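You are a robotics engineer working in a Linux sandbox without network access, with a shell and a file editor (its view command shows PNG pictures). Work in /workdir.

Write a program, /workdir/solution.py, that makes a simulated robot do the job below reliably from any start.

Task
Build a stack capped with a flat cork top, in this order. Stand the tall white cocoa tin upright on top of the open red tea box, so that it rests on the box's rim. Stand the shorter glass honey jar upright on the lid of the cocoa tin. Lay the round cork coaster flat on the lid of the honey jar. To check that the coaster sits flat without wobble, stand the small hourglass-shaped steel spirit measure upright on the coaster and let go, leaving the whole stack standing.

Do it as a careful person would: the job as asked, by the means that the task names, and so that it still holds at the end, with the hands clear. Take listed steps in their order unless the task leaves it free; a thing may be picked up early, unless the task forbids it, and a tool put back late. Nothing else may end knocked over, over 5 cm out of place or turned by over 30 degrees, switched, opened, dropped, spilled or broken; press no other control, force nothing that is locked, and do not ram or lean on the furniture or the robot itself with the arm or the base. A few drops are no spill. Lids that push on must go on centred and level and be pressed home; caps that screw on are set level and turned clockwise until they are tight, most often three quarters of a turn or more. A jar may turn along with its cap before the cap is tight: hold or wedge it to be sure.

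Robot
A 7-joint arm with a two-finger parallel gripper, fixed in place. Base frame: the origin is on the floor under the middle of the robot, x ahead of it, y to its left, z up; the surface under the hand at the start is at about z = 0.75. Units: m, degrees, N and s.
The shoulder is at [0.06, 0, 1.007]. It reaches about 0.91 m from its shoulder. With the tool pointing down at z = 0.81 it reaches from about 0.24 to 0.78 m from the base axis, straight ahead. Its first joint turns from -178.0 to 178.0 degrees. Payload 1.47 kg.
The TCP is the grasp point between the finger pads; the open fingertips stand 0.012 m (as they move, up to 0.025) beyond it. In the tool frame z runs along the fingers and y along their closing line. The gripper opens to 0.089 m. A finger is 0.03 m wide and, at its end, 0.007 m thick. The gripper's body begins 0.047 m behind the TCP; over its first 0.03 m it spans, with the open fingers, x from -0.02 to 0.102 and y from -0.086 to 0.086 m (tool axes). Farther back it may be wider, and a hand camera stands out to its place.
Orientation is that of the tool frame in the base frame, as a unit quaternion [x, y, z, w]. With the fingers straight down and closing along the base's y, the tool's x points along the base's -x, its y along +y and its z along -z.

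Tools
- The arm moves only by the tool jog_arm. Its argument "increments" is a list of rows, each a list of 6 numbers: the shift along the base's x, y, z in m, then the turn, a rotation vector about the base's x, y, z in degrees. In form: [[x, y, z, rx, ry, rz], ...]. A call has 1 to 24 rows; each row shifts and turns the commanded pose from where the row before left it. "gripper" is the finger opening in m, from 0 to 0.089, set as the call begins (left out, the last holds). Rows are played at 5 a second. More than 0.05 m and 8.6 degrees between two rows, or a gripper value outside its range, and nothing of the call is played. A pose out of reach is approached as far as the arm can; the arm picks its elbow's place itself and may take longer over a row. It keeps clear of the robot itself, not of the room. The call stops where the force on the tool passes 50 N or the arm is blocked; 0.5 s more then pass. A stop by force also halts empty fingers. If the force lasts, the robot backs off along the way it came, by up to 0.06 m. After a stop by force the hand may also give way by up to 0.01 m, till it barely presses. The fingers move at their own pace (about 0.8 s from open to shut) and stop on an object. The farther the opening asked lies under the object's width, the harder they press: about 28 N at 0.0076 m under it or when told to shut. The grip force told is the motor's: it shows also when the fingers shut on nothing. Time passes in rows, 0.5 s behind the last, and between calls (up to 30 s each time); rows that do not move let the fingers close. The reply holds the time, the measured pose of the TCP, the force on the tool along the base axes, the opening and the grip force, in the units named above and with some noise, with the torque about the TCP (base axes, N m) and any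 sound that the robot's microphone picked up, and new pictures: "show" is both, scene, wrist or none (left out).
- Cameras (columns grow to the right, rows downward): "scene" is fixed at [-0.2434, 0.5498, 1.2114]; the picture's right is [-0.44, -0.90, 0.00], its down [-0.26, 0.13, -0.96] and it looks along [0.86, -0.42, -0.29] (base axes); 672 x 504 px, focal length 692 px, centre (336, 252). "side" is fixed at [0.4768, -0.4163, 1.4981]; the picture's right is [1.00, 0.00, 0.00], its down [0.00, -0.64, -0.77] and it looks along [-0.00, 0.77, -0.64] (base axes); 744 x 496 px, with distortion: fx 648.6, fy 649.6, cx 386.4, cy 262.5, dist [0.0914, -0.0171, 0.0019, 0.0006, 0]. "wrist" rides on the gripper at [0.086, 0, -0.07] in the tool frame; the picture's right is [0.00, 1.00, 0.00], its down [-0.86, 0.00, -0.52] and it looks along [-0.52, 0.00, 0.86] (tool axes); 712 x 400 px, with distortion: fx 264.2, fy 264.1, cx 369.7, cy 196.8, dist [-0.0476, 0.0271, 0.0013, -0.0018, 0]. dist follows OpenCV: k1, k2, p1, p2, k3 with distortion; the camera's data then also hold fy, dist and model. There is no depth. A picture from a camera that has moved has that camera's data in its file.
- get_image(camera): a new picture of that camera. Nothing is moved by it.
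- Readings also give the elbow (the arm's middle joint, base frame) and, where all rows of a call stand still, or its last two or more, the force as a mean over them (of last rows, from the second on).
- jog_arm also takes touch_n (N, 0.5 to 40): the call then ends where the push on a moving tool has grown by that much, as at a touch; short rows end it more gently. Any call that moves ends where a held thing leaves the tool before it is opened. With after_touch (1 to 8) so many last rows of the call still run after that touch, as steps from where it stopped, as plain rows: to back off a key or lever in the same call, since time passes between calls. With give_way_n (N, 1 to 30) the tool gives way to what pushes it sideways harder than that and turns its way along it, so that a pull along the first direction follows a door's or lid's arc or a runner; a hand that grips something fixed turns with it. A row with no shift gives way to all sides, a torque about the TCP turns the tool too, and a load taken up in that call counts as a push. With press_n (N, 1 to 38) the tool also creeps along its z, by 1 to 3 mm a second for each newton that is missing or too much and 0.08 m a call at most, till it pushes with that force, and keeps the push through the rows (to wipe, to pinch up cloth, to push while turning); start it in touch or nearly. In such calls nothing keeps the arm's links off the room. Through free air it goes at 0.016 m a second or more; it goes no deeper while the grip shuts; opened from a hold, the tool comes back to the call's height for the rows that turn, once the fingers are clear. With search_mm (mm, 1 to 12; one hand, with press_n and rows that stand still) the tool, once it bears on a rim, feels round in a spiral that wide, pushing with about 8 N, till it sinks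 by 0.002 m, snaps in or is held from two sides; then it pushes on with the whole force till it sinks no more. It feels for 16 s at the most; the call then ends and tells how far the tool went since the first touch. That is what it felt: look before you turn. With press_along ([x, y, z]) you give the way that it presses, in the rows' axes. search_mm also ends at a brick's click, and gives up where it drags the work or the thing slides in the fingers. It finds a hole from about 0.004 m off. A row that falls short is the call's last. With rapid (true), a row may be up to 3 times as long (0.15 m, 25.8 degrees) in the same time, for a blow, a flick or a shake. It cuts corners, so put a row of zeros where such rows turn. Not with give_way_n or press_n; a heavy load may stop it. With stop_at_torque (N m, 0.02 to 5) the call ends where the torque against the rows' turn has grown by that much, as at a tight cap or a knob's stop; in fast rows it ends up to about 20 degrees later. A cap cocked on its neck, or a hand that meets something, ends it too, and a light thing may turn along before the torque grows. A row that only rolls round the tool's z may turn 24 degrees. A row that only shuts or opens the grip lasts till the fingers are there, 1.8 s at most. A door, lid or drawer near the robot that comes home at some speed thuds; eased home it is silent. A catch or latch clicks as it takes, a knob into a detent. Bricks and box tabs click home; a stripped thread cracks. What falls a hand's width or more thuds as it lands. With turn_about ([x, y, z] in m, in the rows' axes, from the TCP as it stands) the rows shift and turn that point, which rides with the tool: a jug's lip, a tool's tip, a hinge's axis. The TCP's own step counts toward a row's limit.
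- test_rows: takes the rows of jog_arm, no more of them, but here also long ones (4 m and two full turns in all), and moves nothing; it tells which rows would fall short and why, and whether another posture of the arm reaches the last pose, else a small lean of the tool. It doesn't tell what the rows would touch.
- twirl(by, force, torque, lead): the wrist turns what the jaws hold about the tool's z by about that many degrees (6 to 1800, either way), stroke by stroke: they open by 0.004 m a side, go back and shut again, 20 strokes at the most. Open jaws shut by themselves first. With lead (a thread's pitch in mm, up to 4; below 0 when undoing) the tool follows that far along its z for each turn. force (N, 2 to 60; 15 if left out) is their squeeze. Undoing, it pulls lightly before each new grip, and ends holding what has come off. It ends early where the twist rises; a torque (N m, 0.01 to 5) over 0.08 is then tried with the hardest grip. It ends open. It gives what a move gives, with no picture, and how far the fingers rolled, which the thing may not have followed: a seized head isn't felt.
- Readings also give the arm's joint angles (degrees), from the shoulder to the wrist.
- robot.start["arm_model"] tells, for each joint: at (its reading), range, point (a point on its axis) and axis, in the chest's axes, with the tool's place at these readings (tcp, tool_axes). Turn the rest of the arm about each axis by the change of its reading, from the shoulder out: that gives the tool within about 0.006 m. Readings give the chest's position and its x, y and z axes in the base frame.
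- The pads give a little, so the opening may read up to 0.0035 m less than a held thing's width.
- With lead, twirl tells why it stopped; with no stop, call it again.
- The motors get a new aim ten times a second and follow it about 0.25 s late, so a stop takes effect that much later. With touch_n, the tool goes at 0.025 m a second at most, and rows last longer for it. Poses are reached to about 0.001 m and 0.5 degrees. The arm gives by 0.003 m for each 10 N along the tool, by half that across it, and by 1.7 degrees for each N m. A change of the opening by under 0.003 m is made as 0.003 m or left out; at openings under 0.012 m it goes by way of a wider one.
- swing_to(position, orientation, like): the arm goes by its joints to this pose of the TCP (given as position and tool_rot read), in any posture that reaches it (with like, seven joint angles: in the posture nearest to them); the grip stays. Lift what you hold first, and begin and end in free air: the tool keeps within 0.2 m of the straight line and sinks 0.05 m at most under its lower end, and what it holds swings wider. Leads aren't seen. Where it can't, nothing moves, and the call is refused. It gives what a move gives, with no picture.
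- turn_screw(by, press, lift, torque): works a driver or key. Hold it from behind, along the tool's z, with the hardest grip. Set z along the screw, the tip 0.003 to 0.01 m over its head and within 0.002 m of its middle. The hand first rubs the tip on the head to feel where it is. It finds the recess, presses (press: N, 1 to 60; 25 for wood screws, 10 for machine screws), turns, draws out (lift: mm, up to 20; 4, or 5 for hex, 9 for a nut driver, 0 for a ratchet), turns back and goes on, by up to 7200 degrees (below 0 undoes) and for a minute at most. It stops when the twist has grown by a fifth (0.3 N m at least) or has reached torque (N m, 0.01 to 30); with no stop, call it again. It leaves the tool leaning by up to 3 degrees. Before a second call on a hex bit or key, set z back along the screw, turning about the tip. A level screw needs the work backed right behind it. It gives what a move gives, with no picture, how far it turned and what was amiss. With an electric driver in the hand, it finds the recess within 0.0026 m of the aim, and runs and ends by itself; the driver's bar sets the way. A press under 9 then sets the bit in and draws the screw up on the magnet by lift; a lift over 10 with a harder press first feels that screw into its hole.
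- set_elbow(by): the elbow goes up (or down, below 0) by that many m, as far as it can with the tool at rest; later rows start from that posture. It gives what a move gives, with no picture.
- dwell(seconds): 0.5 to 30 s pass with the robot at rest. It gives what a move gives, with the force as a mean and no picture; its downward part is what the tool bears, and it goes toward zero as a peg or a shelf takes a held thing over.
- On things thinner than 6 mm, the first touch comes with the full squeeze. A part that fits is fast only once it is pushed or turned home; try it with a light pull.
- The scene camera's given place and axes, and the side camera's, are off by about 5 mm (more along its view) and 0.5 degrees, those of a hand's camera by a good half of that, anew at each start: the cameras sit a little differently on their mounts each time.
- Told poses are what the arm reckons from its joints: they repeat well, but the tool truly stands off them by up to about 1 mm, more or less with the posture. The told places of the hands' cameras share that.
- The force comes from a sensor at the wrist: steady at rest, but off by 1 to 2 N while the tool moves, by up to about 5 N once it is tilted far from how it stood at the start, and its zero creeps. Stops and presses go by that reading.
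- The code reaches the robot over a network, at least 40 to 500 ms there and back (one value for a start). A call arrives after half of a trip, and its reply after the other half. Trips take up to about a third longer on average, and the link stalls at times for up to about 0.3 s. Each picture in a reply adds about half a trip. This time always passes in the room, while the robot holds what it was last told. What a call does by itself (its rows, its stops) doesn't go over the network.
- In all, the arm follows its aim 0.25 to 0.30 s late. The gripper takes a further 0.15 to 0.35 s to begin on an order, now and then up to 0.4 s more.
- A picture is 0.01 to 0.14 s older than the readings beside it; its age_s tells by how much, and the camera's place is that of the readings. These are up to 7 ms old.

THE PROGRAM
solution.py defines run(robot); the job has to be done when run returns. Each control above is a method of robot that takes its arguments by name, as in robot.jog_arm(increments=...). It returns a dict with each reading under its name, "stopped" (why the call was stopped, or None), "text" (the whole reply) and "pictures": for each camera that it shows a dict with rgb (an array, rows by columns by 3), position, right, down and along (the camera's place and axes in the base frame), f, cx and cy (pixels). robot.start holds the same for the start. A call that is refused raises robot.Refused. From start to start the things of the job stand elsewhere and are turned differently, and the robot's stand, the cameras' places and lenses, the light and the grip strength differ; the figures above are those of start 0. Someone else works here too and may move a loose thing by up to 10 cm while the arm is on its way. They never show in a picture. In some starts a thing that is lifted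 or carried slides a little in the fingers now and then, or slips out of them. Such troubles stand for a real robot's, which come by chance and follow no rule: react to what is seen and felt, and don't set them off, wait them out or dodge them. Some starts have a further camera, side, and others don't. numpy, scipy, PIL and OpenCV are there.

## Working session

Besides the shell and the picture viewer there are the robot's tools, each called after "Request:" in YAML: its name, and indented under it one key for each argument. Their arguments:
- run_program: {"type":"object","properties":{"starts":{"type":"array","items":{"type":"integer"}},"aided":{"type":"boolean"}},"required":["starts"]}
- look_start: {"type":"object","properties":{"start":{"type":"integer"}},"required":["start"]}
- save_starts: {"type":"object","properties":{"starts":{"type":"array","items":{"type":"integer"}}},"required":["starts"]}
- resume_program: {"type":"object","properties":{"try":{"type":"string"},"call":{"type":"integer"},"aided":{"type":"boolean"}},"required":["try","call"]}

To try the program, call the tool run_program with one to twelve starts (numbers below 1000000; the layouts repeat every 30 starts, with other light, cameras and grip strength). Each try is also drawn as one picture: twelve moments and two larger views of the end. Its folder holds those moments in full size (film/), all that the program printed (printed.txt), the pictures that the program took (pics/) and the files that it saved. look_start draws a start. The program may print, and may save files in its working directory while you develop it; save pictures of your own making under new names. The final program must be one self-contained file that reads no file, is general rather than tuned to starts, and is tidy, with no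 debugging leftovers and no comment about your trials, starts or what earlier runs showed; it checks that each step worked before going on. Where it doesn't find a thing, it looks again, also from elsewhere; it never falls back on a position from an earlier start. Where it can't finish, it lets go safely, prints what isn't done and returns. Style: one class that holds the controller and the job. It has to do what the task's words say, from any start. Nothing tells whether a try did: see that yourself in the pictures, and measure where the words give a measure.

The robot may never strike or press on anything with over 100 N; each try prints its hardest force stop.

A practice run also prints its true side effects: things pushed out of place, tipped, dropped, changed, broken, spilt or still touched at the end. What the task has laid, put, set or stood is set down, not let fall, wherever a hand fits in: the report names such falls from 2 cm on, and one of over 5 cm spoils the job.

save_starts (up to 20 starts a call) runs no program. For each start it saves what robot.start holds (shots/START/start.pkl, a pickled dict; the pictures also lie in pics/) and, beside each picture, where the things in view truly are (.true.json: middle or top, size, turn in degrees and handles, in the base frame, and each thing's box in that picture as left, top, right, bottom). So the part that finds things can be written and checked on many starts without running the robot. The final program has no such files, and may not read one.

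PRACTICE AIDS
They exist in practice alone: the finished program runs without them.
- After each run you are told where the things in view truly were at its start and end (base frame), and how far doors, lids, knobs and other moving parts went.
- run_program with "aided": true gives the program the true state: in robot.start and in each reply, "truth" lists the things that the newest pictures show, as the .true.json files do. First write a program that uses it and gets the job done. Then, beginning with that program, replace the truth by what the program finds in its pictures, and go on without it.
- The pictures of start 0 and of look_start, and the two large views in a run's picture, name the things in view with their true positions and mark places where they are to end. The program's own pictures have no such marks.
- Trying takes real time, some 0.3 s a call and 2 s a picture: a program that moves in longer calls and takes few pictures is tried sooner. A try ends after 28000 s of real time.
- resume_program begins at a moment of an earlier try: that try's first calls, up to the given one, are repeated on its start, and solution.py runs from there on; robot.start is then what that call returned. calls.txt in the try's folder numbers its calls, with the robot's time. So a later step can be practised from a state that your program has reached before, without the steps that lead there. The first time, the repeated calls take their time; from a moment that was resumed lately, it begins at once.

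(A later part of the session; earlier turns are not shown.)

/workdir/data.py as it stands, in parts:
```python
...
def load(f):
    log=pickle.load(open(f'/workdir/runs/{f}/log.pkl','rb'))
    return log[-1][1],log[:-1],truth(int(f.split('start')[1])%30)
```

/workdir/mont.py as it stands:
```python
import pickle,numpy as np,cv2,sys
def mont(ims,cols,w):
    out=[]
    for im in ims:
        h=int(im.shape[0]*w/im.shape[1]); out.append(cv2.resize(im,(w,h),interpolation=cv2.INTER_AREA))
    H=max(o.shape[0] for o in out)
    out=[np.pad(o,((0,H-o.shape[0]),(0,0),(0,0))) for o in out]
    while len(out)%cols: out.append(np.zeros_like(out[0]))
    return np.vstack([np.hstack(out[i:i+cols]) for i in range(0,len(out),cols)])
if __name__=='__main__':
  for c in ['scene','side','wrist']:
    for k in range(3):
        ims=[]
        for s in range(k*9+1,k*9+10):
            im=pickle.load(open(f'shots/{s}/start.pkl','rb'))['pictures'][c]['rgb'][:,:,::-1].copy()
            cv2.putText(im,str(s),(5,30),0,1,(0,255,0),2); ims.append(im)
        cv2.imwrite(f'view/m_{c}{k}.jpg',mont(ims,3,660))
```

```bash
cd /workdir && for r in 013_start4 013_start14 013_start17 011_start0; do echo == $r; grep -B8 -A6 "slipped" runs/$r/dbg.txt | cut -c1-260; done; tail -20 runs/013_start17/dbg.txt; echo; grep -B25 -A6 Setback runs/013_start16/dbg.txt | cut -c1-200
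```

```text
== 013_start4
  #44 jog_a 1 {'show': 'wrist'} t 84.2 [0.574, 0.1925, 0.8941] [ 22  19  -1 105   1  56  50] F [0.1, 0.0, 0.0] T [-0.01, 0.01, -0.01] o 0.0889  
SPOT honey jar [-0.5  0.1  0.   0.8] 64 0.97
NOTE honey jar [0.5736 0.1929 0.8487 0.0516] t 84.2
  #45 jog_a 2 {} t 85.4 [0.5731, 0.1932, 0.8927] [ 22  19  -1 105   1  56  50] F [0.1, -0.1, 0.1] T [0.02, 0.02, -0.01] o 0.0889  
  #46 jog_a 19 {'touch_n': 3} t 89.9 [0.5733, 0.1934, 0.8189] [ 22  26  -1 109   1  46  50] F [0.4, 0.0, 0.1] T [0.0, 0.07, 0.0] o 0.0889  
  #47 jog_a 4 {'gripper': 0.0} t 91.7 [0.5734, 0.1929, 0.8193] [ 22  25  -1 109   1  46  50] F [2.1, -1.4, -0.1] T [-0.02, 0.01, 0.0] o 0.0694  
  #48 jog_a 1 {'show': 'wrist'} t 92.6 [0.5733, 0.1929, 0.8193] [ 22  25  -1 109   1  46  50] F [2.1, -1.5, -0.1] T [-0.03, 0.01, 0.0] o 0.0694  
  #49 jog_a 16 {} t 95.8 [0.5734, 0.1929, 1.0008] [22 14 -1 94  0 72 50] F [0.2, 0.0, -0.2] T [0.0, 0.02, 0.0] o 0.0144 stopped in row 11: the held thing left the tool; the commanded pose is now the measured one ['heard: thud']
Setback: the honey jar slipped out of the fingers.
  #50 jog_a 1 {'show': 'wrist'} t 96.7 [0.5735, 0.1929, 1.0012] [22 14 -1 94  0 72 50] F [0.0, -0.1, 0.0] T [0.01, 0.0, 0.0] o 0.0  
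  #51 dwell 0 {} t 99.4 [0.5735, 0.1929, 1.0012] [22 14 -1 94  0 72 50] F [0.0, -0.2, 0.0] T [0.03, -0.01, 0.0] o 0.0  
  #52 jog_a 1 {'show': 'both'} t 100.2 [0.5735, 0.1929, 1.0012] [22 14 -1 94  0 72 50] F [-0.1, -0.2, 0.1] T [0.02, -0.02, 0.0] o 0.0  
  #53 jog_a 4 {'gripper': 0.089} t 102.8 [0.5735, 0.1929, 1.0012] [22 14 -1 94  0 72 50] F [0.0, -0.3, -0.1] T [0.03, -0.01, 0.0] o 0.0889  
  #54 jog_a 4 {} t 104.2 [0.5732, 0.1927, 1.0604] [22 14 -1 84  0 82 50] F [0.1, -0.4, -0.3] T [0.05, 0.01, 0.0] o 0.0889  
  #55 jog_a 4 {} t 105.7 [0.5732, 0.1927, 1.1214] [21 16 -1 70  0 93 50] F [0.2, 0.0, 0.0] T [-0.01, 0.02, -0.01] o 0.0889  
== 013_start14
  #90 jog_a 1 {'show': 'wrist'} t 171.0 [0.2048, 0.3471, 0.9013] [ 56 -10  20 139 -17  56 115] F [0.3, 0.3, -0.3] T [-0.06, 0.03, -0.01] o 0.0887  
SPOT spirit measure [-0.  -0.1  0.   0.1] 64 1.0
NOTE spirit measure [ 0.2254  0.3351  0.8375 -0.2674] t 171.0
  #91 jog_a 2 {} t 172.2 [0.2061, 0.3473, 0.9002] [ 56 -10  20 139 -17  56 115] F [0.3, 0.2, -0.3] T [-0.04, 0.04, 0.0] o 0.0887  
  #92 jog_a 19 {'touch_n': 3} t 176.6 [0.2249, 0.335, 0.8302] [ 52  -2  19 144 -25  44 120] F [0.2, 0.2, -0.4] T [-0.05, 0.01, 0.0] o 0.0887  
  #93 jog_a 4 {'gripper': 0.0} t 179.1 [0.2248, 0.3354, 0.8306] [ 53  -2  19 144 -25  44 120] F [0.3, 0.5, -0.4] T [-0.08, 0.03, -0.03] o 0.0424  
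  #94 jog_a 1 {'show': 'wrist'} t 179.9 [0.2248, 0.3355, 0.8306] [ 53  -2  19 144 -25  44 120] F [0.3, 0.4, -0.6] T [-0.08, 0.02, -0.02] o 0.0424  
  #95 jog_a 23 {} t 182.5 [0.2245, 0.3352, 0.9696] [ 53 -17  19 134 -14  66 107] F [0.3, 0.2, 0.0] T [-0.04, 0.04, -0.02] o 0.0289 stopped in row 10: the held thing left the tool; the commanded pose is now the measured one 
Setback: the spirit measure slipped out of the fingers.
  #96 jog_a 1 {'show': 'wrist'} t 183.3 [0.2245, 0.3353, 0.9697] [ 53 -17  19 134 -14  66 107] F [0.3, 0.4, -0.3] T [-0.06, 0.03, -0.03] o 0.0  ['heard: thud, thud']
  #97 dwell 0 {} t 186.0 [0.2245, 0.3353, 0.9696] [ 53 -17  19 134 -14  66 107] F [0.2, 0.4, -0.4] T [-0.07, 0.03, -0.03] o 0.0  
  #98 jog_a 1 {'show': 'both'} t 186.8 [0.2245, 0.3353, 0.9696] [ 53 -17  19 134 -14  66 107] F [0.3, 0.7, -0.3] T [-0.1, 0.03, -0.04] o 0.0  
  #99 jog_a 4 {'gripper': 0.089} t 189.4 [0.2245, 0.3353, 0.9696] [ 53 -17  19 134 -14  66 107] F [0.4, 0.5, -0.2] T [-0.08, 0.05, -0.04] o 0.0887  
  #100 jog_a 4 {} t 190.8 [0.2081, 0.3443, 1.0263] [ 54 -18  20 125 -12  76 106] F [0.3, 0.7, -0.2] T [-0.1, 0.05, -0.03] o 0.0887  
  #101 jog_a 4 {} t 192.2 [0.2083, 0.3446, 1.0868] [ 53 -18  21 116 -11  86 104] F [0.2, 0.5, -0.4] T [-0.09, 0.03, -0.02] o 0.0887  
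== 013_start17
  #90 jog_a 1 {'show': 'wrist'} t 167.5 [0.2766, 0.399, 0.9011] [ 61  10   7 116 -16  67 137] F [0.4, 0.1, 0.3] T [-0.01, 0.06, -0.01] o 0.0887  
SPOT spirit measure [ 0.1 -0.2  0.   0.3] 64 1.0
NOTE spirit measure [ 0.2878  0.3783  0.8377 -0.1798] t 167.5
  #91 jog_a 2 {} t 168.7 [0.2762, 0.3979, 0.9012] [ 61   9   7 116 -16  67 137] F [0.4, -0.2, 0.0] T [0.03, 0.05, -0.01] o 0.0887  
  #92 jog_a 19 {'touch_n': 3} t 173.0 [0.2872, 0.3788, 0.8284] [ 60  14   6 123 -20  55 139] F [-0.1, -0.1, 0.0] T [0.01, -0.02, 0.01] o 0.0887  
  #93 jog_a 4 {'gripper': 0.0} t 175.4 [0.2874, 0.3791, 0.8287] [ 60  14   6 123 -20  55 139] F [0.1, 0.1, -0.4] T [-0.04, 0.0, 0.0] o 0.0425  
  #94 jog_a 1 {'show': 'wrist'} t 176.2 [0.2874, 0.3791, 0.8287] [ 60  14   6 123 -20  55 138] F [0.1, 0.3, -0.3] T [-0.07, 0.01, -0.01] o 0.0425  
  #95 jog_a 23 {} t 180.7 [0.2867, 0.3791, 1.1652] [ 59   5  10  78 -16 108 125] F [0.2, 0.1, -0.4] T [-0.02, 0.02, -0.01] o 0.0211 stopped in row 21: the held thing left the tool; the commanded pose is now the measured one ['heard: thud, thud']
Setback: the spirit measure slipped out of the fingers.
  #96 jog_a 1 {'show': 'wrist'} t 181.5 [0.2867, 0.3792, 1.1652] [ 59   5  10  78 -16 108 125] F [0.2, -0.1, -0.2] T [0.0, 0.02, -0.01] o 0.0  
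  #97 dwell 0 {} t 184.1 [0.2867, 0.3792, 1.1651] [ 59   5  10  78 -16 108 125] F [0.2, -0.1, -0.2] T [0.0, 0.02, -0.01] o 0.0  
  #98 jog_a 1 {'show': 'both'} t 184.8 [0.2867, 0.3792, 1.1651] [ 59   5  10  78 -16 108 125] F [0.2, -0.1, -0.2] T [0.0, 0.02, -0.01] o 0.0  
  #99 jog_a 4 {'gripper': 0.089} t 187.3 [0.2867, 0.3792, 1.1651] [ 59   5  10  78 -16 108 125] F [0.2, -0.1, 0.0] T [0.01, 0.02, 0.0] o 0.0887  
  #100 jog_a 4 {} t 188.6 [0.2774, 0.3953, 1.2232] [ 62  15  11  54 -19 122 125] F [0.4, -0.3, -0.2] T [0.03, 0.06, -0.01] o 0.0887  
  #101 jog_a 4 {} t 189.9 [0.2769, 0.3953, 1.255] [ 69  31   7  21 -25 138 118] F [0.3, -0.1, 0.0] T [0.03, 0.04, -0.01] o 0.0887  
--
    ~~~~~~~~~^^^^^^^^^^^^^^^^^^^^^^^^^^^^^^^^^^^^^^^^^^^^^^^^^^^^^^^^^^^
  File "solution.py", line 637, in move
    if self.jog(part, **options):
       ~~~~~~~~^^^^^^^^^^^^^^^^^
  File "solution.py", line 614, in jog
    self.check_hold()
    ~~~~~~~~~~~~~~~^^
  File "solution.py", line 620, in check_hold
    raise RuntimeError(f"the {name} slipped out of the fingers")
RuntimeError: the spirit measure slipped out of the fingers

During handling of the above exception, another exception occurred:

Traceback (most recent call last):
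  File "solution.py", line 952, in run
    try: b.build()
== 011_start0
  #85 jog_a 1 {'show': 'wrist'} t 201.9 [0.3817, 0.3526, 0.9007] [ 48  -3   1 138 -12  28  29] F [-0.6, -0.4, -0.5] T [0.07, -0.1, 0.01] o 0.0883  
SPOT spirit measure [-0.2 -0.1  0.  -0.1] 64 1.0
NOTE spirit measure [ 0.4017  0.3637  0.8374 -0.0866] t 201.9
  #86 jog_a 2 {} t 203.7 [0.3818, 0.3526, 0.9008] [ 48  -3   1 138 -11  28  28] F [-0.6, -0.4, -0.4] T [0.07, -0.1, 0.01] o 0.0883  
  #87 jog_a 19 {'touch_n': 3} t 208.4 [0.4008, 0.3634, 0.8289] [ 47  10   0 137 -17  17  32] F [-0.4, -0.6, -0.7] T [0.1, -0.08, 0.02] o 0.0883  
  #88 jog_a 4 {'gripper': 0.0} t 211.2 [0.4007, 0.3633, 0.8291] [ 47  10   0 137 -17  17  32] F [-0.5, -0.6, -0.7] T [0.09, -0.09, 0.02] o 0.0416  
  #89 jog_a 1 {'show': 'wrist'} t 212.4 [0.4007, 0.3633, 0.8291] [ 47  10   0 137 -17  17  32] F [-0.5, -0.3, -0.5] T [0.06, -0.09, 0.01] o 0.0416  
  #90 jog_a 23 {} t 215.5 [0.4004, 0.3627, 0.9604] [ 46  -5   3 130  -8  39  24] F [-0.6, -0.5, -1.2] T [0.1, -0.13, 0.01] o 0.0007 stopped in row 10: the held thing left the tool; the commanded pose is now the measured one 
Setback: the spirit measure slipped out of the fingers.
  #91 jog_a 1 {'show': 'wrist'} t 216.7 [0.4004, 0.3627, 0.9606] [ 46  -5   3 130  -8  39  24] F [-0.3, -0.3, -1.1] T [0.08, -0.08, 0.01] o 0.0  
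  #92 dwell 0 {} t 219.8 [0.4004, 0.3627, 0.9606] [ 46  -5   3 130  -8  39  24] F [-0.3, -0.4, -1.1] T [0.09, -0.08, 0.01] o 0.0  
  #93 jog_a 1 {'show': 'both'} t 220.9 [0.4004, 0.3627, 0.9606] [ 46  -5   3 130  -8  39  24] F [-0.3, -0.4, -1.0] T [0.08, -0.08, 0.01] o 0.0  
  #94 jog_a 4 {'gripper': 0.089} t 224.1 [0.4004, 0.3627, 0.9606] [ 46  -5   3 130  -8  39  24] F [-0.3, -0.5, -1.2] T [0.11, -0.08, 0.02] o 0.0888  
  #95 jog_a 4 {} t 225.9 [0.384, 0.3536, 1.0177] [ 46 -12   3 127  -6  48  23] F [-0.2, -0.2, -0.9] T [0.05, -0.07, 0.0] o 0.0888  
  #96 jog_a 4 {} t 227.6 [0.3838, 0.3532, 1.0779] [ 46 -13   4 118  -6  58  22] F [-0.4, -0.4, -1.1] T [0.09, -0.1, 0.0] o 0.0888  
  File "solution.py", line 620, in check_hold
    raise RuntimeError(f"the {name} slipped out of the fingers")
RuntimeError: the spirit measure slipped out of the fingers

During handling of the above exception, another exception occurred:

Traceback (most recent call last):
  File "solution.py", line 952, in run
    try: b.build()
         ~~~~~~~^^
  File "solution.py", line 912, in build
    self.recover()
    ~~~~~~~~~~~~^^
  File "solution.py", line 898, in recover
    self.move(self.pose[0] + 0.06 * UP)
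    ~~~~~~~~~^^^^^^^^^^^^^^^^^^^^^^^^^^
  File "solution.py", line 640, in move
    raise RuntimeError("the arm fell short of its aim")
RuntimeError: the arm fell short of its aim


NOTE coaster [ 0.3759  0.5444  0.8171 -0.0038] t 126.8
  #67 jog_a 2 {} t 128.1 [0.2778, 0.5269, 0.8318] [ 80  38  12 115 -97  81  60] F [-0.5, 1.9, 1.0] T [-0.1, 0.15, -0.3] o 0.0355  
  #68 jog_a 10 {'touch_n': 3} t 130.7 [0.3158, 0.5336, 0.8241] [  77   40   10  112 -101   78   60] F [-0.5, 1.8, 0.9] T [-0.1, 0.13, -0.29] o 0.0355  
  #69 jog_a 4 {'gripper': 0.0} t 132.8 [0.3164, 0.5342, 0.8262] [  77   40   10  112 -101   78   60] F [-0.2, 1.5, 3.7] T [-0.07, -0.11, -0.36] o 0.0065  
  #70 jog_a 3 {} t 134.0 [0.317, 0.5342, 0.8294] [  77   39   10  112 -101   77   60] F [-0.4, 2.0, 1.2] T [-0.1, 0.09, -0.3] o 0.006  
  #71 jog_a 1 {'show': 'wrist'} t 134.9 [0.3169, 0.5343, 0.8294] [  77   39   10  112 -101   77   60] F [-0.5, 1.8, 1.4] T [-0.1, 0.1, -0.33] o 0.006  
  #72 jog_a 21 {} t 139.9 [0.3179, 0.5338, 1.1543] [ 75   8  12 112 -97  79  29] F [-0.5, 2.3, 0.7] T [-0.05, 0.15, -0.37] o 0.006  
  #73 jog_a 13 {} t 143.2 [0.3157, 0.3615, 1.1539] [ 80  24   6  89 -70 132  31] F [0.4, 0.8, 0.4] T [0.05, 0.09, -0.12] o 0.006  
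  #74 jog_a 1 {'show': 'wrist'} t 144.1 [0.3157, 0.3617, 1.154] [ 80  24   6  89 -70 132  31] F [0.5, 0.8, 0.5] T [0.05, 0.1, -0.13] o 0.006  
SPOT honey jar [ -1.   -0.1  -0.  323.1] 64 0.48
SEARCH honey jar [0.356 0.314 1.056 0.   ] 0.37
SPOT honey jar [   -1.1    -0.2    -0.  -3488.7] 64 0.47
  #75 jog_a 5 {} t 145.9 [0.3158, 0.4013, 1.2141] [ 83  30   4  72 -80 136  17] F [0.3, 0.6, 0.4] T [0.05, 0.09, -0.09] o 0.006  
  #76 jog_a 1 {'show': 'wrist'} t 146.8 [0.3159, 0.4011, 1.2142] [ 83  30   4  72 -80 136  18] F [0.4, 0.7, 0.8] T [0.08, 0.11, -0.11] o 0.006  
SPOT honey jar [ -1.    0.3  -0.  304.5] 64 0.41
SEARCH honey jar [0.356 0.324 1.056 0.   ] 0.37
SPOT honey jar [   -0.4     7.      0.  -3177.3] 64 0.33
  #77 jog_a 5 {} t 148.6 [0.3157, 0.4423, 1.1536] [ 84  42   4  62 -78 135  20] F [0.5, 0.5, 0.7] T [0.08, 0.11, -0.1] o 0.006  
  #78 jog_a 1 {'show': 'wrist'} t 149.5 [0.3157, 0.4422, 1.1537] [ 84  42   4  62 -78 135  20] F [0.4, 0.6, 0.7] T [0.07, 0.11, -0.1] o 0.006  
SPOT honey jar [  -0.8   -0.9   -0.  -348.2] 64 0.41
SEARCH honey jar [0.356 0.324 1.056 0.   ] 0.29
  #79 jog_a 5 {} t 151.3 [0.2355, 0.4011, 1.1545] [ 88  32   8  77 -69 142  31] F [0.7, 0.2, 0.4] T [0.04, 0.08, -0.08] o 0.006  
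  #80 jog_a 1 {'show': 'wrist'} t 152.2 [0.2354, 0.4017, 1.1545] [ 88  32   8  76 -69 142  31] F [0.5, 0.6, 0.6] T [0.06, 0.1, -0.11] o 0.006  
SPOT honey jar [  -0.4   -0.3   -0.  -331.3] 64 0.34
SEARCH honey jar [0.35  0.322 1.056 0.   ] 0.22
Setback: the honey jar is not where it was.
  #81 jog_a 13 {} t 155.6 [0.3173, 0.5341, 1.1544] [ 74   5  12 108 -86  73  21] F [-0.6, 1.6, 0.5] T [-0.09, 0.1, -0.26] o 0.006  
  #82 jog_a 21 {'touch_n': 3} t 160.5 [0.3171, 0.5346, 1.0697] [ 74  11  12 114 -90  73  32] F [-0.8, 1.7, 0.8] T [-0.1, 0.13, -0.28] o 0.006  
  #83 jog_a 21 {'touch_n': 3} t 165.4 [0.3171, 0.534, 0.9856] [ 74  18  12 116 -94  74  43] F [-0.6, 1.8, 0.8] T [-0.11, 0.15, -0.29] o 0.006  
  #84 jog_a 21 {'touch_n': 3} t 170.2 [0.3175, 0.5341, 0.902] [ 75  29  11 115 -98  76  52] F [-0.9, 1.8, 0.8] T [-0.1, 0.14, -0.29] o 0.006  
  #85 jog_a 21 {'touch_n': 3} t 175.0 [0.3172, 0.535, 0.8292] [  78   39    9  112 -100   78   60] F [-0.8, 1.7, 0.9] T [-0.1, 0.13, -0.28] o 0.006 stopped in row 20: the force on the tool changed by 
  #86 jog_a 4 {'gripper': 0.018} t 176.8 [0.3171, 0.5339, 0.8294] [  77   39    9  112 -100   77   60] F [-0.9, 1.8, 0.8] T [-0.1, 0.11, -0.3] o 0.018  
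```

View /workdir/runs/013_start4/film.png

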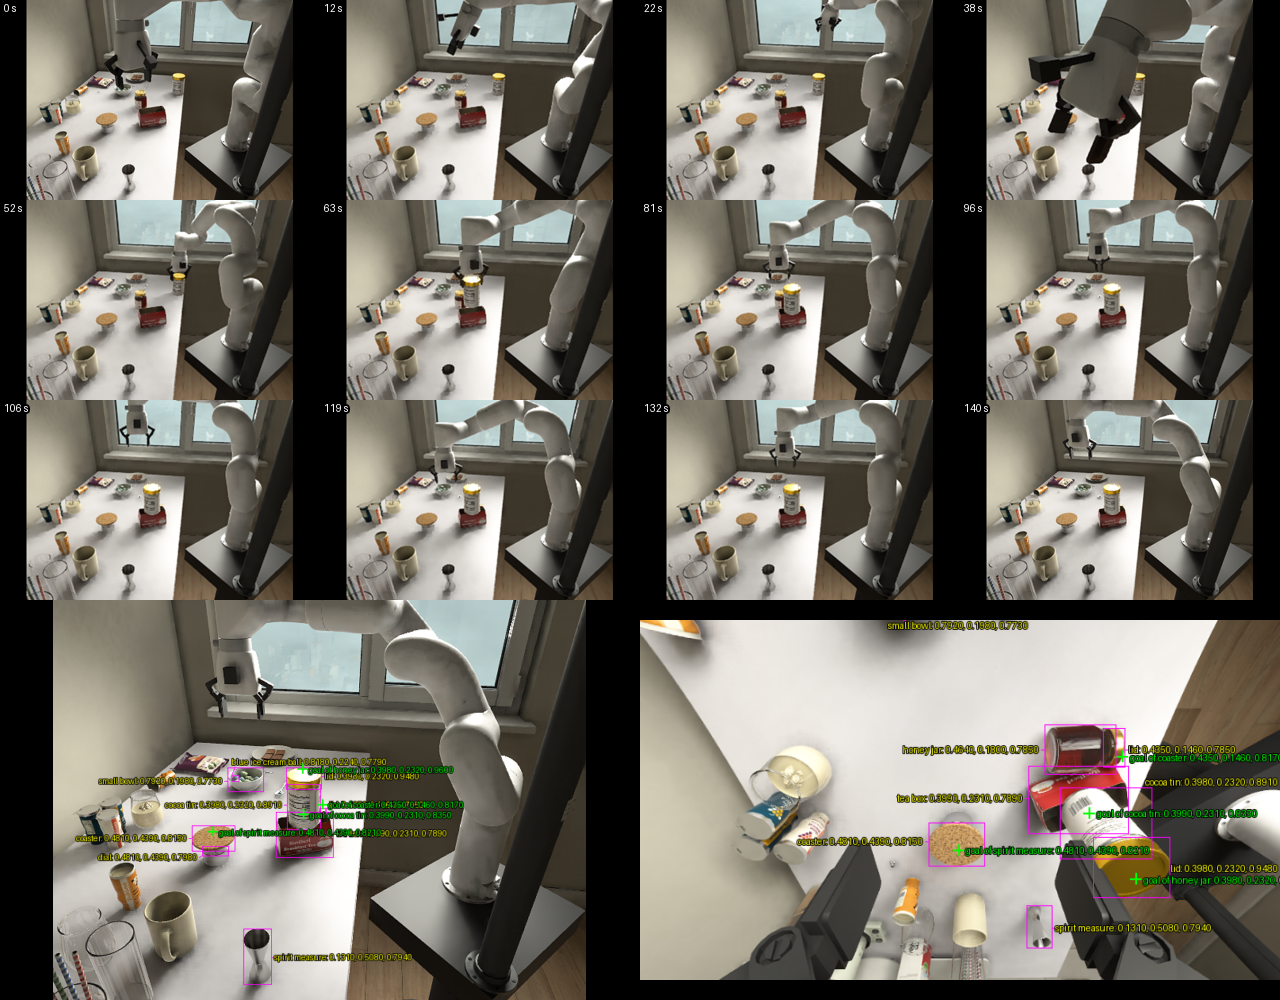

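```bash
cd /workdir && cat > t13.py <<'E'
import pickle,sys,cv2,numpy as np
from mont import mont
ims=[]
for run,c in (('013_start4',48),('013_start14',94),('013_start17',94),('011_start0',89)):
    st,log,_=pickle.load(open(f'runs/{run}/log.pkl','rb'))
    print(run,[ (r['finger_force'],r['opening']) for k,a,r,s in log[c-2:c+1]])
    print(log[c][2]['text'])
    for cc,cam in ((c,'wrist'),(c+2,'wrist'),(c+4,'wrist')):
        ims.append(log[cc-1][2]['pictures'][cam]['rgb'][...,::-1].copy())
cv2.imwrite('view/a.jpg',mont(ims,3,600))
E
python3 t13.py; cat runs/011_start0/*.txt | grep -i "side effects" | head; ls runs/013_start4 runs/013_start4/film
```

```text
013_start4 [(22.2, 0.0694), (21.4, 0.0694), (1.9, 0.0144)]
time: 95.8
position: [0.5734, 0.1929, 1.0008]
tool_rot: [0.966, -0.26, -0.001, -0.001]
wrist_force: [0.2, 0.0, -0.2]
ft_torque: [0.0, 0.02, 0.0]
opening: 0.0144
finger_force: 1.9
joint angles: [21.6, 14.2, -1.2, 93.6, 0.4, 72.3, 50.4]
elbow: [0.1741, 0.0441, 1.278]
joints allow a turn about the tool's z of: [130.0, -230.0]
chest position: [0.0, -0.0001, 1.0069]
chest axes: [[1.0, 0.0, 0.0], [0.0, 1.0, 0.0], [0.0, 0.0, 1.0]]
heard: thud
stopped in row 11: the held thing left the tool; the commanded pose is now the measured one
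013_start14 [(28.2, 0.0424), (27.9, 0.0424), (1.1, 0.0289)]
time: 182.5
position: [0.2245, 0.3352, 0.9696]
tool_rot: [0.954, -0.257, 0.151, 0.04]
wrist_force: [0.3, 0.2, 0.0]
ft_torque: [-0.04, 0.04, -0.02]
opening: 0.0289
finger_force: 1.1
joint angles: [53.4, -16.8, 18.8, 133.7, -13.5, 66.3, 107.3]
elbow: [0.0241, -0.02, 1.302]
joints allow a turn about the tool's z of: [70.0, -290.0]
chest position: [0.0001, 0.0002, 1.007]
chest axes: [[1.0, 0.0, 0.0], [0.0, 1.0, 0.0], [0.0, 0.0, 1.0]]
stopped in row 10: the held thing left the tool; the commanded pose is now the measured one
013_start17 [(26.9, 0.0425), (27.1, 0.0425), (2.5, 0.0211)]
time: 180.7
position: [0.2867, 0.3791, 1.1652]
tool_rot: [0.856, -0.493, 0.135, 0.077]
wrist_force: [0.2, 0.1, -0.4]
ft_torque: [-0.02, 0.02, -0.01]
opening: 0.0211
finger_force: 2.5
joint angles: [58.6, 5.1, 9.9, 77.9, -15.6, 107.8, 125.1]
elbow: [0.093, 0.0708, 1.2939]
joints allow a turn about the tool's z of: [50.0, -300.0]
chest position: [0.0001, -0.0001, 1.0069]
chest axes: [[1.0, 0.0, 0.0], [0.0, 1.0, 0.0], [0.0, 0.0, 1.0]]
heard: thud, thud
stopped in row 21: the held thing left the tool; the commanded pose is now the measured one
011_start0 [(27.7, 0.0416), (27.5, 0.0416), (2.0, 0.0007)]
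time: 215.5
position: [0.4004, 0.3627, 0.9604]
tool_rot: [0.954, 0.255, 0.15, -0.043]
wrist_force: [-0.6, -0.5, -1.2]
ft_torque: [0.1, -0.13, 0.01]
opening: 0.0007
finger_force: 2.0
joint angles: [45.7, -5.1, 2.7, 129.5, -8.0, 38.8, 24.0]
elbow: [0.077, 0.0199, 1.304]
joints allow a turn about the tool's z of: [150.0, -200.0]
chest position: [-0.0001, -0.0, 1.0071]
chest axes: [[1.0, 0.0, 0.0], [0.0, 1.0, 0.0], [0.0, 0.0, 1.0]]
stopped in row 10: the held thing left the tool; the commanded pose is now the measured one
runs/013_start4:
calls.txt
dbg.txt
film
film.png
log.pkl
pics
printed.txt
solution.py

runs/013_start4/film:
00_0s.png
01_12s.png
02_22s.png
03_38s.png
04_52s.png
05_63s.png
06_81s.png
07_96s.png
08_106s.png
09_119s.png
10_132s.png
11_140s.png
```

View /workdir/view/a.jpg

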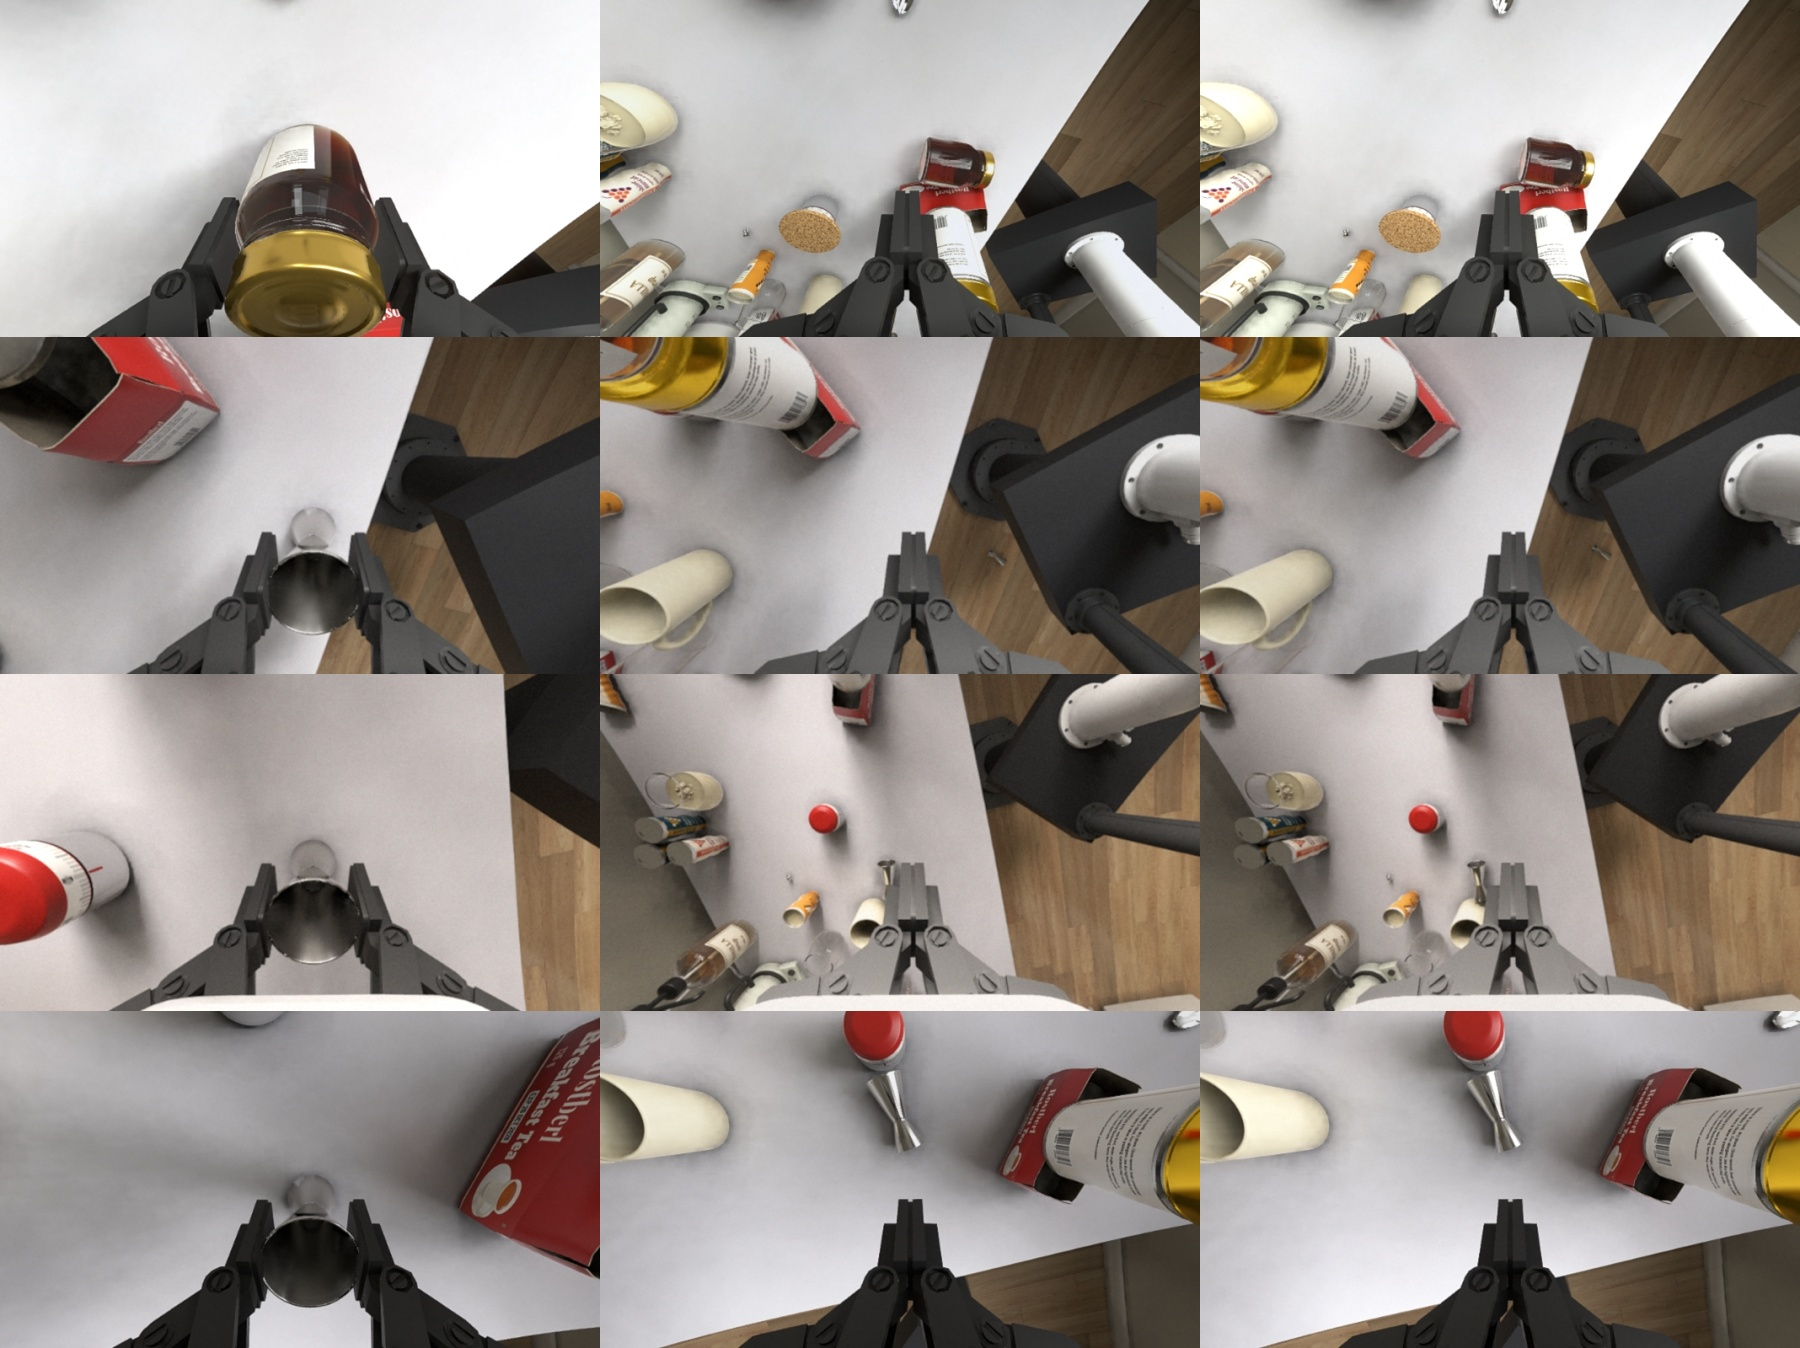

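```bash
cd /workdir && cat > t14.py <<'E'
import pickle,sys,glob,re,numpy as np
for d in sorted(sum([glob.glob('runs/%s_*'%a) for a in sys.argv[1:]],[])):
    t=open(d+'/dbg.txt').read()
    out=[]
    for m in re.finditer(r'PLAN (.*?) cost (\S+) \S+ (\S+) (\S+) (\S+)|Setback: (.*)|TOUCH (\S+)',t):
        if m[1]: out.append('| %s p%s'%(m[1].split()[-1][:4],m[4]))
        elif m[6]: out.append('!'+m[6][-22:])
        else: out.append('t%.1f'%(float(m[7])*1000))
    st,log,_=pickle.load(open(d+'/log.pkl','rb'))
    print(d[5:],'F%.0f'%max(r['finger_force'] for _,_,r,_ in log),' '.join(out))
E
python3 t14.py 010 011 012 013
```

```text
Traceback (most recent call last):
  File "/workdir/t14.py", line 3, in <module>
    t=open(d+'/dbg.txt').read()
      ~~~~^^^^^^^^^^^^^^
FileNotFoundError: [Errno 2] No such file or directory: 'runs/010_start2/dbg.txt'
```

```bash
cd /workdir && python3 t14.py 011 012 013
```

```text
011_start0 F28 | tin p0 t0.0 | jar p50 t0.0 | coas p64 t0.8 | meas p18 !ed out of the fingers. | meas p18 !e is not where it was. | meas p18 !e is not where it was.
011_start1 F28 | tin p0 t0.0 | jar p18 t0.1 | coas p71 t1.8 | meas p0 t0.1
011_start10 F28 | tin p35 t-0.1 | jar p18 t0.3 | coas p57 !now the measured one). | coas p57 !now the measured one). | coas p57 ! close on the coaster.
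011_start11 F28 | tin p0 t-0.1 | jar p18 t10.5 t10.3 | coas p57 !now the measured one). | coas p57 ! close on the coaster. | coas p57 !r is not where it was.
011_start3 F29 | tin p18 t-0.1 | jar p0 t1.3 | coas p71 t0.2 | meas p18 t0.5
011_start5 F0 !oa tin onto the stack. !oa tin onto the stack. !oa tin onto the stack.
011_start6 F0 !oa tin onto the stack. !oa tin onto the stack. !oa tin onto the stack.
011_start8 F29 | tin p0 t-0.1 | jar p35 t-0.4 | coas p71 t-0.3 | meas p35 t-0.1
012_start10 F28 | coas p57 t1.4 | meas p0 t0.5
013_start11 F28 | tin p0 t-0.2 | jar p18 t2.1 | coas p64 t2.4 | meas p18 t0.2
013_start12 F29 | tin p0 t-0.3 | jar p35 t-0.4 | coas p64 t2.4 | meas p0 t0.0
013_start13 F22 | tin p18 t-0.3 | jar p18 t0.1 | coas p71 t2.8 | meas p0 t0.1
013_start14 F29 | tin p0 t-0.2 | jar p35 t-0.3 | coas p64 t3.7 t3.7 | meas p18 !ed out of the fingers. | meas p18 !e is not where it was. | meas p18 !e is not where it was.
013_start15 F28 | tin p0 t0.2 | jar p18 t-0.2 | coas p64 t3.5 t3.5 | meas p18 t0.4
013_start16 F28 | tin p0 t-0.1 | jar p35 t-0.0 | coas p78 !r is not where it was. | coas p78 t2.0 | meas p0 t0.5
013_start17 F27 | tin p0 t-0.5 | jar p35 t4.4 t4.0 | coas p57 t1.0 | meas p18 !ed out of the fingers.
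013_start4 F22 | tin p0 t-0.5 | jar p0 !ed out of the fingers. | jar p0 !r is not where it was. | jar p0 !r is not where it was.
013_start5 F28 | tin p50 t0.3 | jar p18 t0.4 | coas p71 t0.9 | meas p50 t0.2
013_start6 F28 | tin p18 t0.5 | jar p18 t1.5 | coas p78 t-0.6 | meas p35 t0.2
013_start7 F29 | tin p0 t0.1 | jar p35 t-0.1 | coas p78 t3.0 | meas p0 t0.5
013_start9 F25 | tin p0 t-0.0 | jar p35 t-0.1 | coas p71 t3.1 t3.1 | meas p18 t0.2
```

```bash
cd /workdir && cat > rs.py <<'E'
import json,sys
def rs(t,c,code=None): json.dump({'try':t,'call':c,'code':code},open('/workdir/resume.json','w'))
if __name__=='__main__': rs(sys.argv[1],int(sys.argv[2]),open(sys.argv[3]).read() if len(sys.argv)>3 else None)
E
cat > x1.py <<'E'
def exp(b=b):
    for i in range(18):
        r=b.robot.jog_arm(increments=[[0,0,0.01,0,0,0]]*2,show='wrist')
        for t in r.get('truth',[]):
            if 'measure' in str(t.get('name','')) or 'honey' in str(t.get('name','')): print('TRUE',t)
        if r['stopped']: break
b.build=exp
E
python3 rs.py 013_start17 94 x1.py
```

```text
(no output)
```

Request:
resume_program:
  try: "013_start17"
  call: 94
  aided: true

```text
start 17: the program ran to its end; ended at 193 s after 14 calls; force stops 0; side effects: none; picture: runs/014_start17/film.png
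truly, at the start (base frame, m): cocoa tin middle [0.379, 0.167, 0.813], turned 54.0 degrees; tea box middle [0.514, 0.204, 0.789], turned 112.0 degrees; honey jar middle [0.655, 0.429, 0.798], turned 32.0 degrees; lid middle [0.379, 0.167, 0.87], turned 54.0 degrees; coaster middle [0.445, 0.474, 0.815], turned -45.0 degrees; lid middle [0.655, 0.429, 0.842], turned 32.0 degrees; spirit measure middle [0.287, 0.378, 0.794], turned -87.0 degrees; mug middle [0.23, 0.647, 0.797], turned 155.0 degrees; dial middle [0.445, 0.474, 0.798], turned to 0.0 degrees (shut 0.0, open 355.0)
truly, at the end (base frame, m): cocoa tin middle [0.513, 0.202, 0.891], turned 54.0 degrees; tea box middle [0.514, 0.204, 0.789], turned 112.0 degrees; honey jar middle [0.513, 0.202, 1.005], turned 41.0 degrees; lid middle [0.513, 0.202, 0.948], turned 54.0 degrees; coaster middle [0.516, 0.198, 1.059], turned -85.0 degrees; lid middle [0.513, 0.202, 1.049], turned 41.0 degrees; spirit measure middle [0.256, 0.506, 0.804], turned 14.0 degrees; dial middle [0.446, 0.474, 0.798], turned to 0.0 degrees (shut 0.0, open 355.0); kitchen timer middle [0.446, 0.474, 0.767], turned -45.0 degrees; mug middle [0.23, 0.647, 0.797], turned 155.0 degrees; opened yoghurt bottle middle [0.4, 0.682, 0.799], turned 125.0 degrees
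truly, parts that move: dial turns from 0 (shut) to 355 (open) degrees: 0 at the start, 0 to 0 on the way, 0 at the end
```

```bash
cd /workdir && sed 's/ \[[- 0-9]*\] F/ F/' runs/014_start17/dbg.txt | cut -c1-230; ls runs/014_start17/pics | head -30
```

```text
  #95 jog_a 2 {'show': 'wrist'} t 180.2 [0.2871, 0.3791, 0.8485] F [0.5, 0.2, -0.8] T [-0.04, 0.05, -0.02] o 0.0425  
TRUE {'name': 'honey jar', 'centre': [0.513, 0.202, 1.005], 'size': [0.07, 0.07, 0.096], 'yaw': 41.0, 'tilt': 0, 'foot_top_z': [0.957, 1.053]}
TRUE {'name': 'spirit measure', 'centre': [0.287, 0.378, 0.814], 'size': [0.044, 0.042, 0.088], 'yaw': -87.0, 'tilt': 1, 'foot_top_z': [0.77, 0.858]}
  #96 jog_a 2 {'show': 'wrist'} t 181.2 [0.2867, 0.3787, 0.8688] F [0.0, -0.2, -0.5] T [0.02, 0.0, 0.0] o 0.0425  
TRUE {'name': 'honey jar', 'centre': [0.513, 0.202, 1.005], 'size': [0.07, 0.07, 0.096], 'yaw': 41.0, 'tilt': 0, 'foot_top_z': [0.957, 1.053]}
TRUE {'name': 'spirit measure', 'centre': [0.287, 0.377, 0.834], 'size': [0.044, 0.042, 0.088], 'yaw': -87.0, 'tilt': 1, 'foot_top_z': [0.79, 0.879]}
  #97 jog_a 2 {'show': 'wrist'} t 182.2 [0.2869, 0.379, 0.8887] F [-0.1, 0.2, -0.5] T [-0.03, -0.02, 0.0] o 0.0425  
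TRUE {'name': 'honey jar', 'centre': [0.513, 0.202, 1.005], 'size': [0.07, 0.07, 0.096], 'yaw': 41.0, 'tilt': 0, 'foot_top_z': [0.957, 1.053]}
TRUE {'name': 'spirit measure', 'centre': [0.287, 0.378, 0.854], 'size': [0.044, 0.042, 0.088], 'yaw': -87.0, 'tilt': 1, 'foot_top_z': [0.81, 0.899]}
  #98 jog_a 2 {'show': 'wrist'} t 183.2 [0.2868, 0.3787, 0.9087] F [0.2, 0.3, -0.4] T [-0.04, 0.03, -0.01] o 0.0425  
TRUE {'name': 'honey jar', 'centre': [0.513, 0.202, 1.005], 'size': [0.07, 0.07, 0.096], 'yaw': 41.0, 'tilt': 0, 'foot_top_z': [0.957, 1.053]}
TRUE {'name': 'spirit measure', 'centre': [0.287, 0.377, 0.874], 'size': [0.044, 0.042, 0.088], 'yaw': -87.0, 'tilt': 1, 'foot_top_z': [0.83, 0.919]}
  #99 jog_a 2 {'show': 'wrist'} t 184.2 [0.2872, 0.379, 0.9283] F [-0.2, 0.1, -0.4] T [-0.02, -0.04, 0.01] o 0.0425  
TRUE {'name': 'honey jar', 'centre': [0.513, 0.202, 1.005], 'size': [0.07, 0.07, 0.096], 'yaw': 41.0, 'tilt': 0, 'foot_top_z': [0.957, 1.053]}
TRUE {'name': 'spirit measure', 'centre': [0.287, 0.378, 0.894], 'size': [0.044, 0.042, 0.088], 'yaw': -87.0, 'tilt': 1, 'foot_top_z': [0.85, 0.938]}
  #100 jog_a 2 {'show': 'wrist'} t 185.2 [0.2869, 0.3787, 0.9485] F [0.4, 0.0, -0.9] T [-0.02, 0.04, -0.01] o 0.0425  
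TRUE {'name': 'honey jar', 'centre': [0.513, 0.202, 1.005], 'size': [0.07, 0.07, 0.096], 'yaw': 41.0, 'tilt': 0, 'foot_top_z': [0.957, 1.053]}
TRUE {'name': 'spirit measure', 'centre': [0.287, 0.377, 0.914], 'size': [0.044, 0.042, 0.088], 'yaw': -87.0, 'tilt': 1, 'foot_top_z': [0.87, 0.959]}
  #101 jog_a 2 {'show': 'wrist'} t 186.2 [0.2871, 0.3787, 0.9691] F [0.4, 0.1, -0.3] T [0.0, 0.05, -0.01] o 0.0425  
TRUE {'name': 'honey jar', 'centre': [0.513, 0.202, 1.005], 'size': [0.07, 0.07, 0.096], 'yaw': 41.0, 'tilt': 0, 'foot_top_z': [0.957, 1.053]}
TRUE {'name': 'spirit measure', 'centre': [0.287, 0.378, 0.935], 'size': [0.044, 0.042, 0.088], 'yaw': -87.0, 'tilt': 1, 'foot_top_z': [0.891, 0.979]}
  #102 jog_a 2 {'show': 'wrist'} t 187.2 [0.287, 0.3785, 0.9886] F [0.0, -0.5, -0.8] T [0.04, -0.01, 0.01] o 0.0425  
TRUE {'name': 'honey jar', 'centre': [0.513, 0.202, 1.005], 'size': [0.07, 0.07, 0.096], 'yaw': 41.0, 'tilt': 0, 'foot_top_z': [0.957, 1.053]}
TRUE {'name': 'spirit measure', 'centre': [0.287, 0.377, 0.954], 'size': [0.044, 0.042, 0.088], 'yaw': -87.0, 'tilt': 1, 'foot_top_z': [0.91, 0.998]}
  #103 jog_a 2 {'show': 'wrist'} t 188.2 [0.2873, 0.3785, 1.0087] F [0.4, 0.0, -0.8] T [-0.01, 0.04, -0.01] o 0.0425  
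TRUE {'name': 'honey jar', 'centre': [0.513, 0.202, 1.005], 'size': [0.07, 0.07, 0.096], 'yaw': 41.0, 'tilt': 0, 'foot_top_z': [0.957, 1.053]}
TRUE {'name': 'spirit measure', 'centre': [0.287, 0.377, 0.974], 'size': [0.044, 0.042, 0.088], 'yaw': -87.0, 'tilt': 1, 'foot_top_z': [0.93, 1.019]}
  #104 jog_a 2 {'show': 'wrist'} t 189.2 [0.2872, 0.379, 1.0293] F [0.5, -0.2, -1.0] T [0.01, 0.05, -0.01] o 0.0425  
TRUE {'name': 'honey jar', 'centre': [0.513, 0.202, 1.005], 'size': [0.07, 0.07, 0.096], 'yaw': 41.0, 'tilt': 0, 'foot_top_z': [0.957, 1.053]}
TRUE {'name': 'spirit measure', 'centre': [0.287, 0.377, 0.995], 'size': [0.044, 0.042, 0.088], 'yaw': -87.0, 'tilt': 1, 'foot_top_z': [0.951, 1.039]}
  #105 jog_a 2 {'show': 'wrist'} t 190.2 [0.2873, 0.379, 1.0487] F [0.4, 0.3, -0.3] T [-0.04, 0.05, -0.02] o 0.0425  
TRUE {'name': 'honey jar', 'centre': [0.513, 0.202, 1.005], 'size': [0.07, 0.07, 0.096], 'yaw': 41.0, 'tilt': 0, 'foot_top_z': [0.957, 1.053]}
TRUE {'name': 'spirit measure', 'centre': [0.287, 0.378, 1.014], 'size': [0.044, 0.042, 0.088], 'yaw': -87.0, 'tilt': 1, 'foot_top_z': [0.97, 1.059]}
  #106 jog_a 2 {'show': 'wrist'} t 191.2 [0.2871, 0.3789, 1.0686] F [0.2, 0.0, -0.6] T [-0.01, 0.01, -0.01] o 0.0425  
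TRUE {'name': 'honey jar', 'centre': [0.513, 0.202, 1.005], 'size': [0.07, 0.07, 0.096], 'yaw': 41.0, 'tilt': 0, 'foot_top_z': [0.957, 1.053]}
TRUE {'name': 'spirit measure', 'centre': [0.287, 0.377, 1.034], 'size': [0.044, 0.042, 0.088], 'yaw': -87.0, 'tilt': 1, 'foot_top_z': [0.99, 1.078]}
  #107 jog_a 2 {'show': 'wrist'} t 192.2 [0.2871, 0.3787, 1.0889] F [0.2, 0.1, -0.7] T [-0.03, 0.03, -0.01] o 0.0425  
TRUE {'name': 'honey jar', 'centre': [0.513, 0.202, 1.005], 'size': [0.07, 0.07, 0.096], 'yaw': 41.0, 'tilt': 0, 'foot_top_z': [0.957, 1.053]}
TRUE {'name': 'spirit measure', 'centre': [0.287, 0.377, 1.054], 'size': [0.044, 0.042, 0.088], 'yaw': -87.0, 'tilt': 1, 'foot_top_z': [1.01, 1.099]}
  #108 jog_a 2 {'show': 'wrist'} t 193.4 [0.2872, 0.3785, 1.1086] F [0.2, -0.3, -0.7] T [0.01, 0.01, 0.0] o 0.0112 stopped in row 2: the held thing left the tool; the commanded pose is now the measured one ['heard: thud']
TRUE {'name': 'honey jar', 'centre': [0.513, 0.202, 1.005], 'size': [0.07, 0.07, 0.096], 'yaw': 41.0, 'tilt': 0, 'foot_top_z': [0.957, 1.053]}
TRUE {'name': 'spirit measure', 'centre': [0.257, 0.515, 0.803], 'size': [0.044, 0.042, 0.088], 'yaw': 15.0, 'tilt': 7, 'foot_top_z': [0.756, 0.85]}
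120_wrist.json
120_wrist.png
121_wrist.json
121_wrist.png
122_wrist.json
122_wrist.png
123_wrist.json
123_wrist.png
124_wrist.json
124_wrist.png
125_wrist.json
125_wrist.png
126_wrist.json
126_wrist.png
128_wrist.json
128_wrist.png
129_wrist.json
129_wrist.png
130_wrist.json
130_wrist.png
131_wrist.json
131_wrist.png
132_wrist.json
132_wrist.png
133_wrist.json
133_wrist.png
134_wrist.json
134_wrist.png
135_wrist.json
135_wrist.png
```

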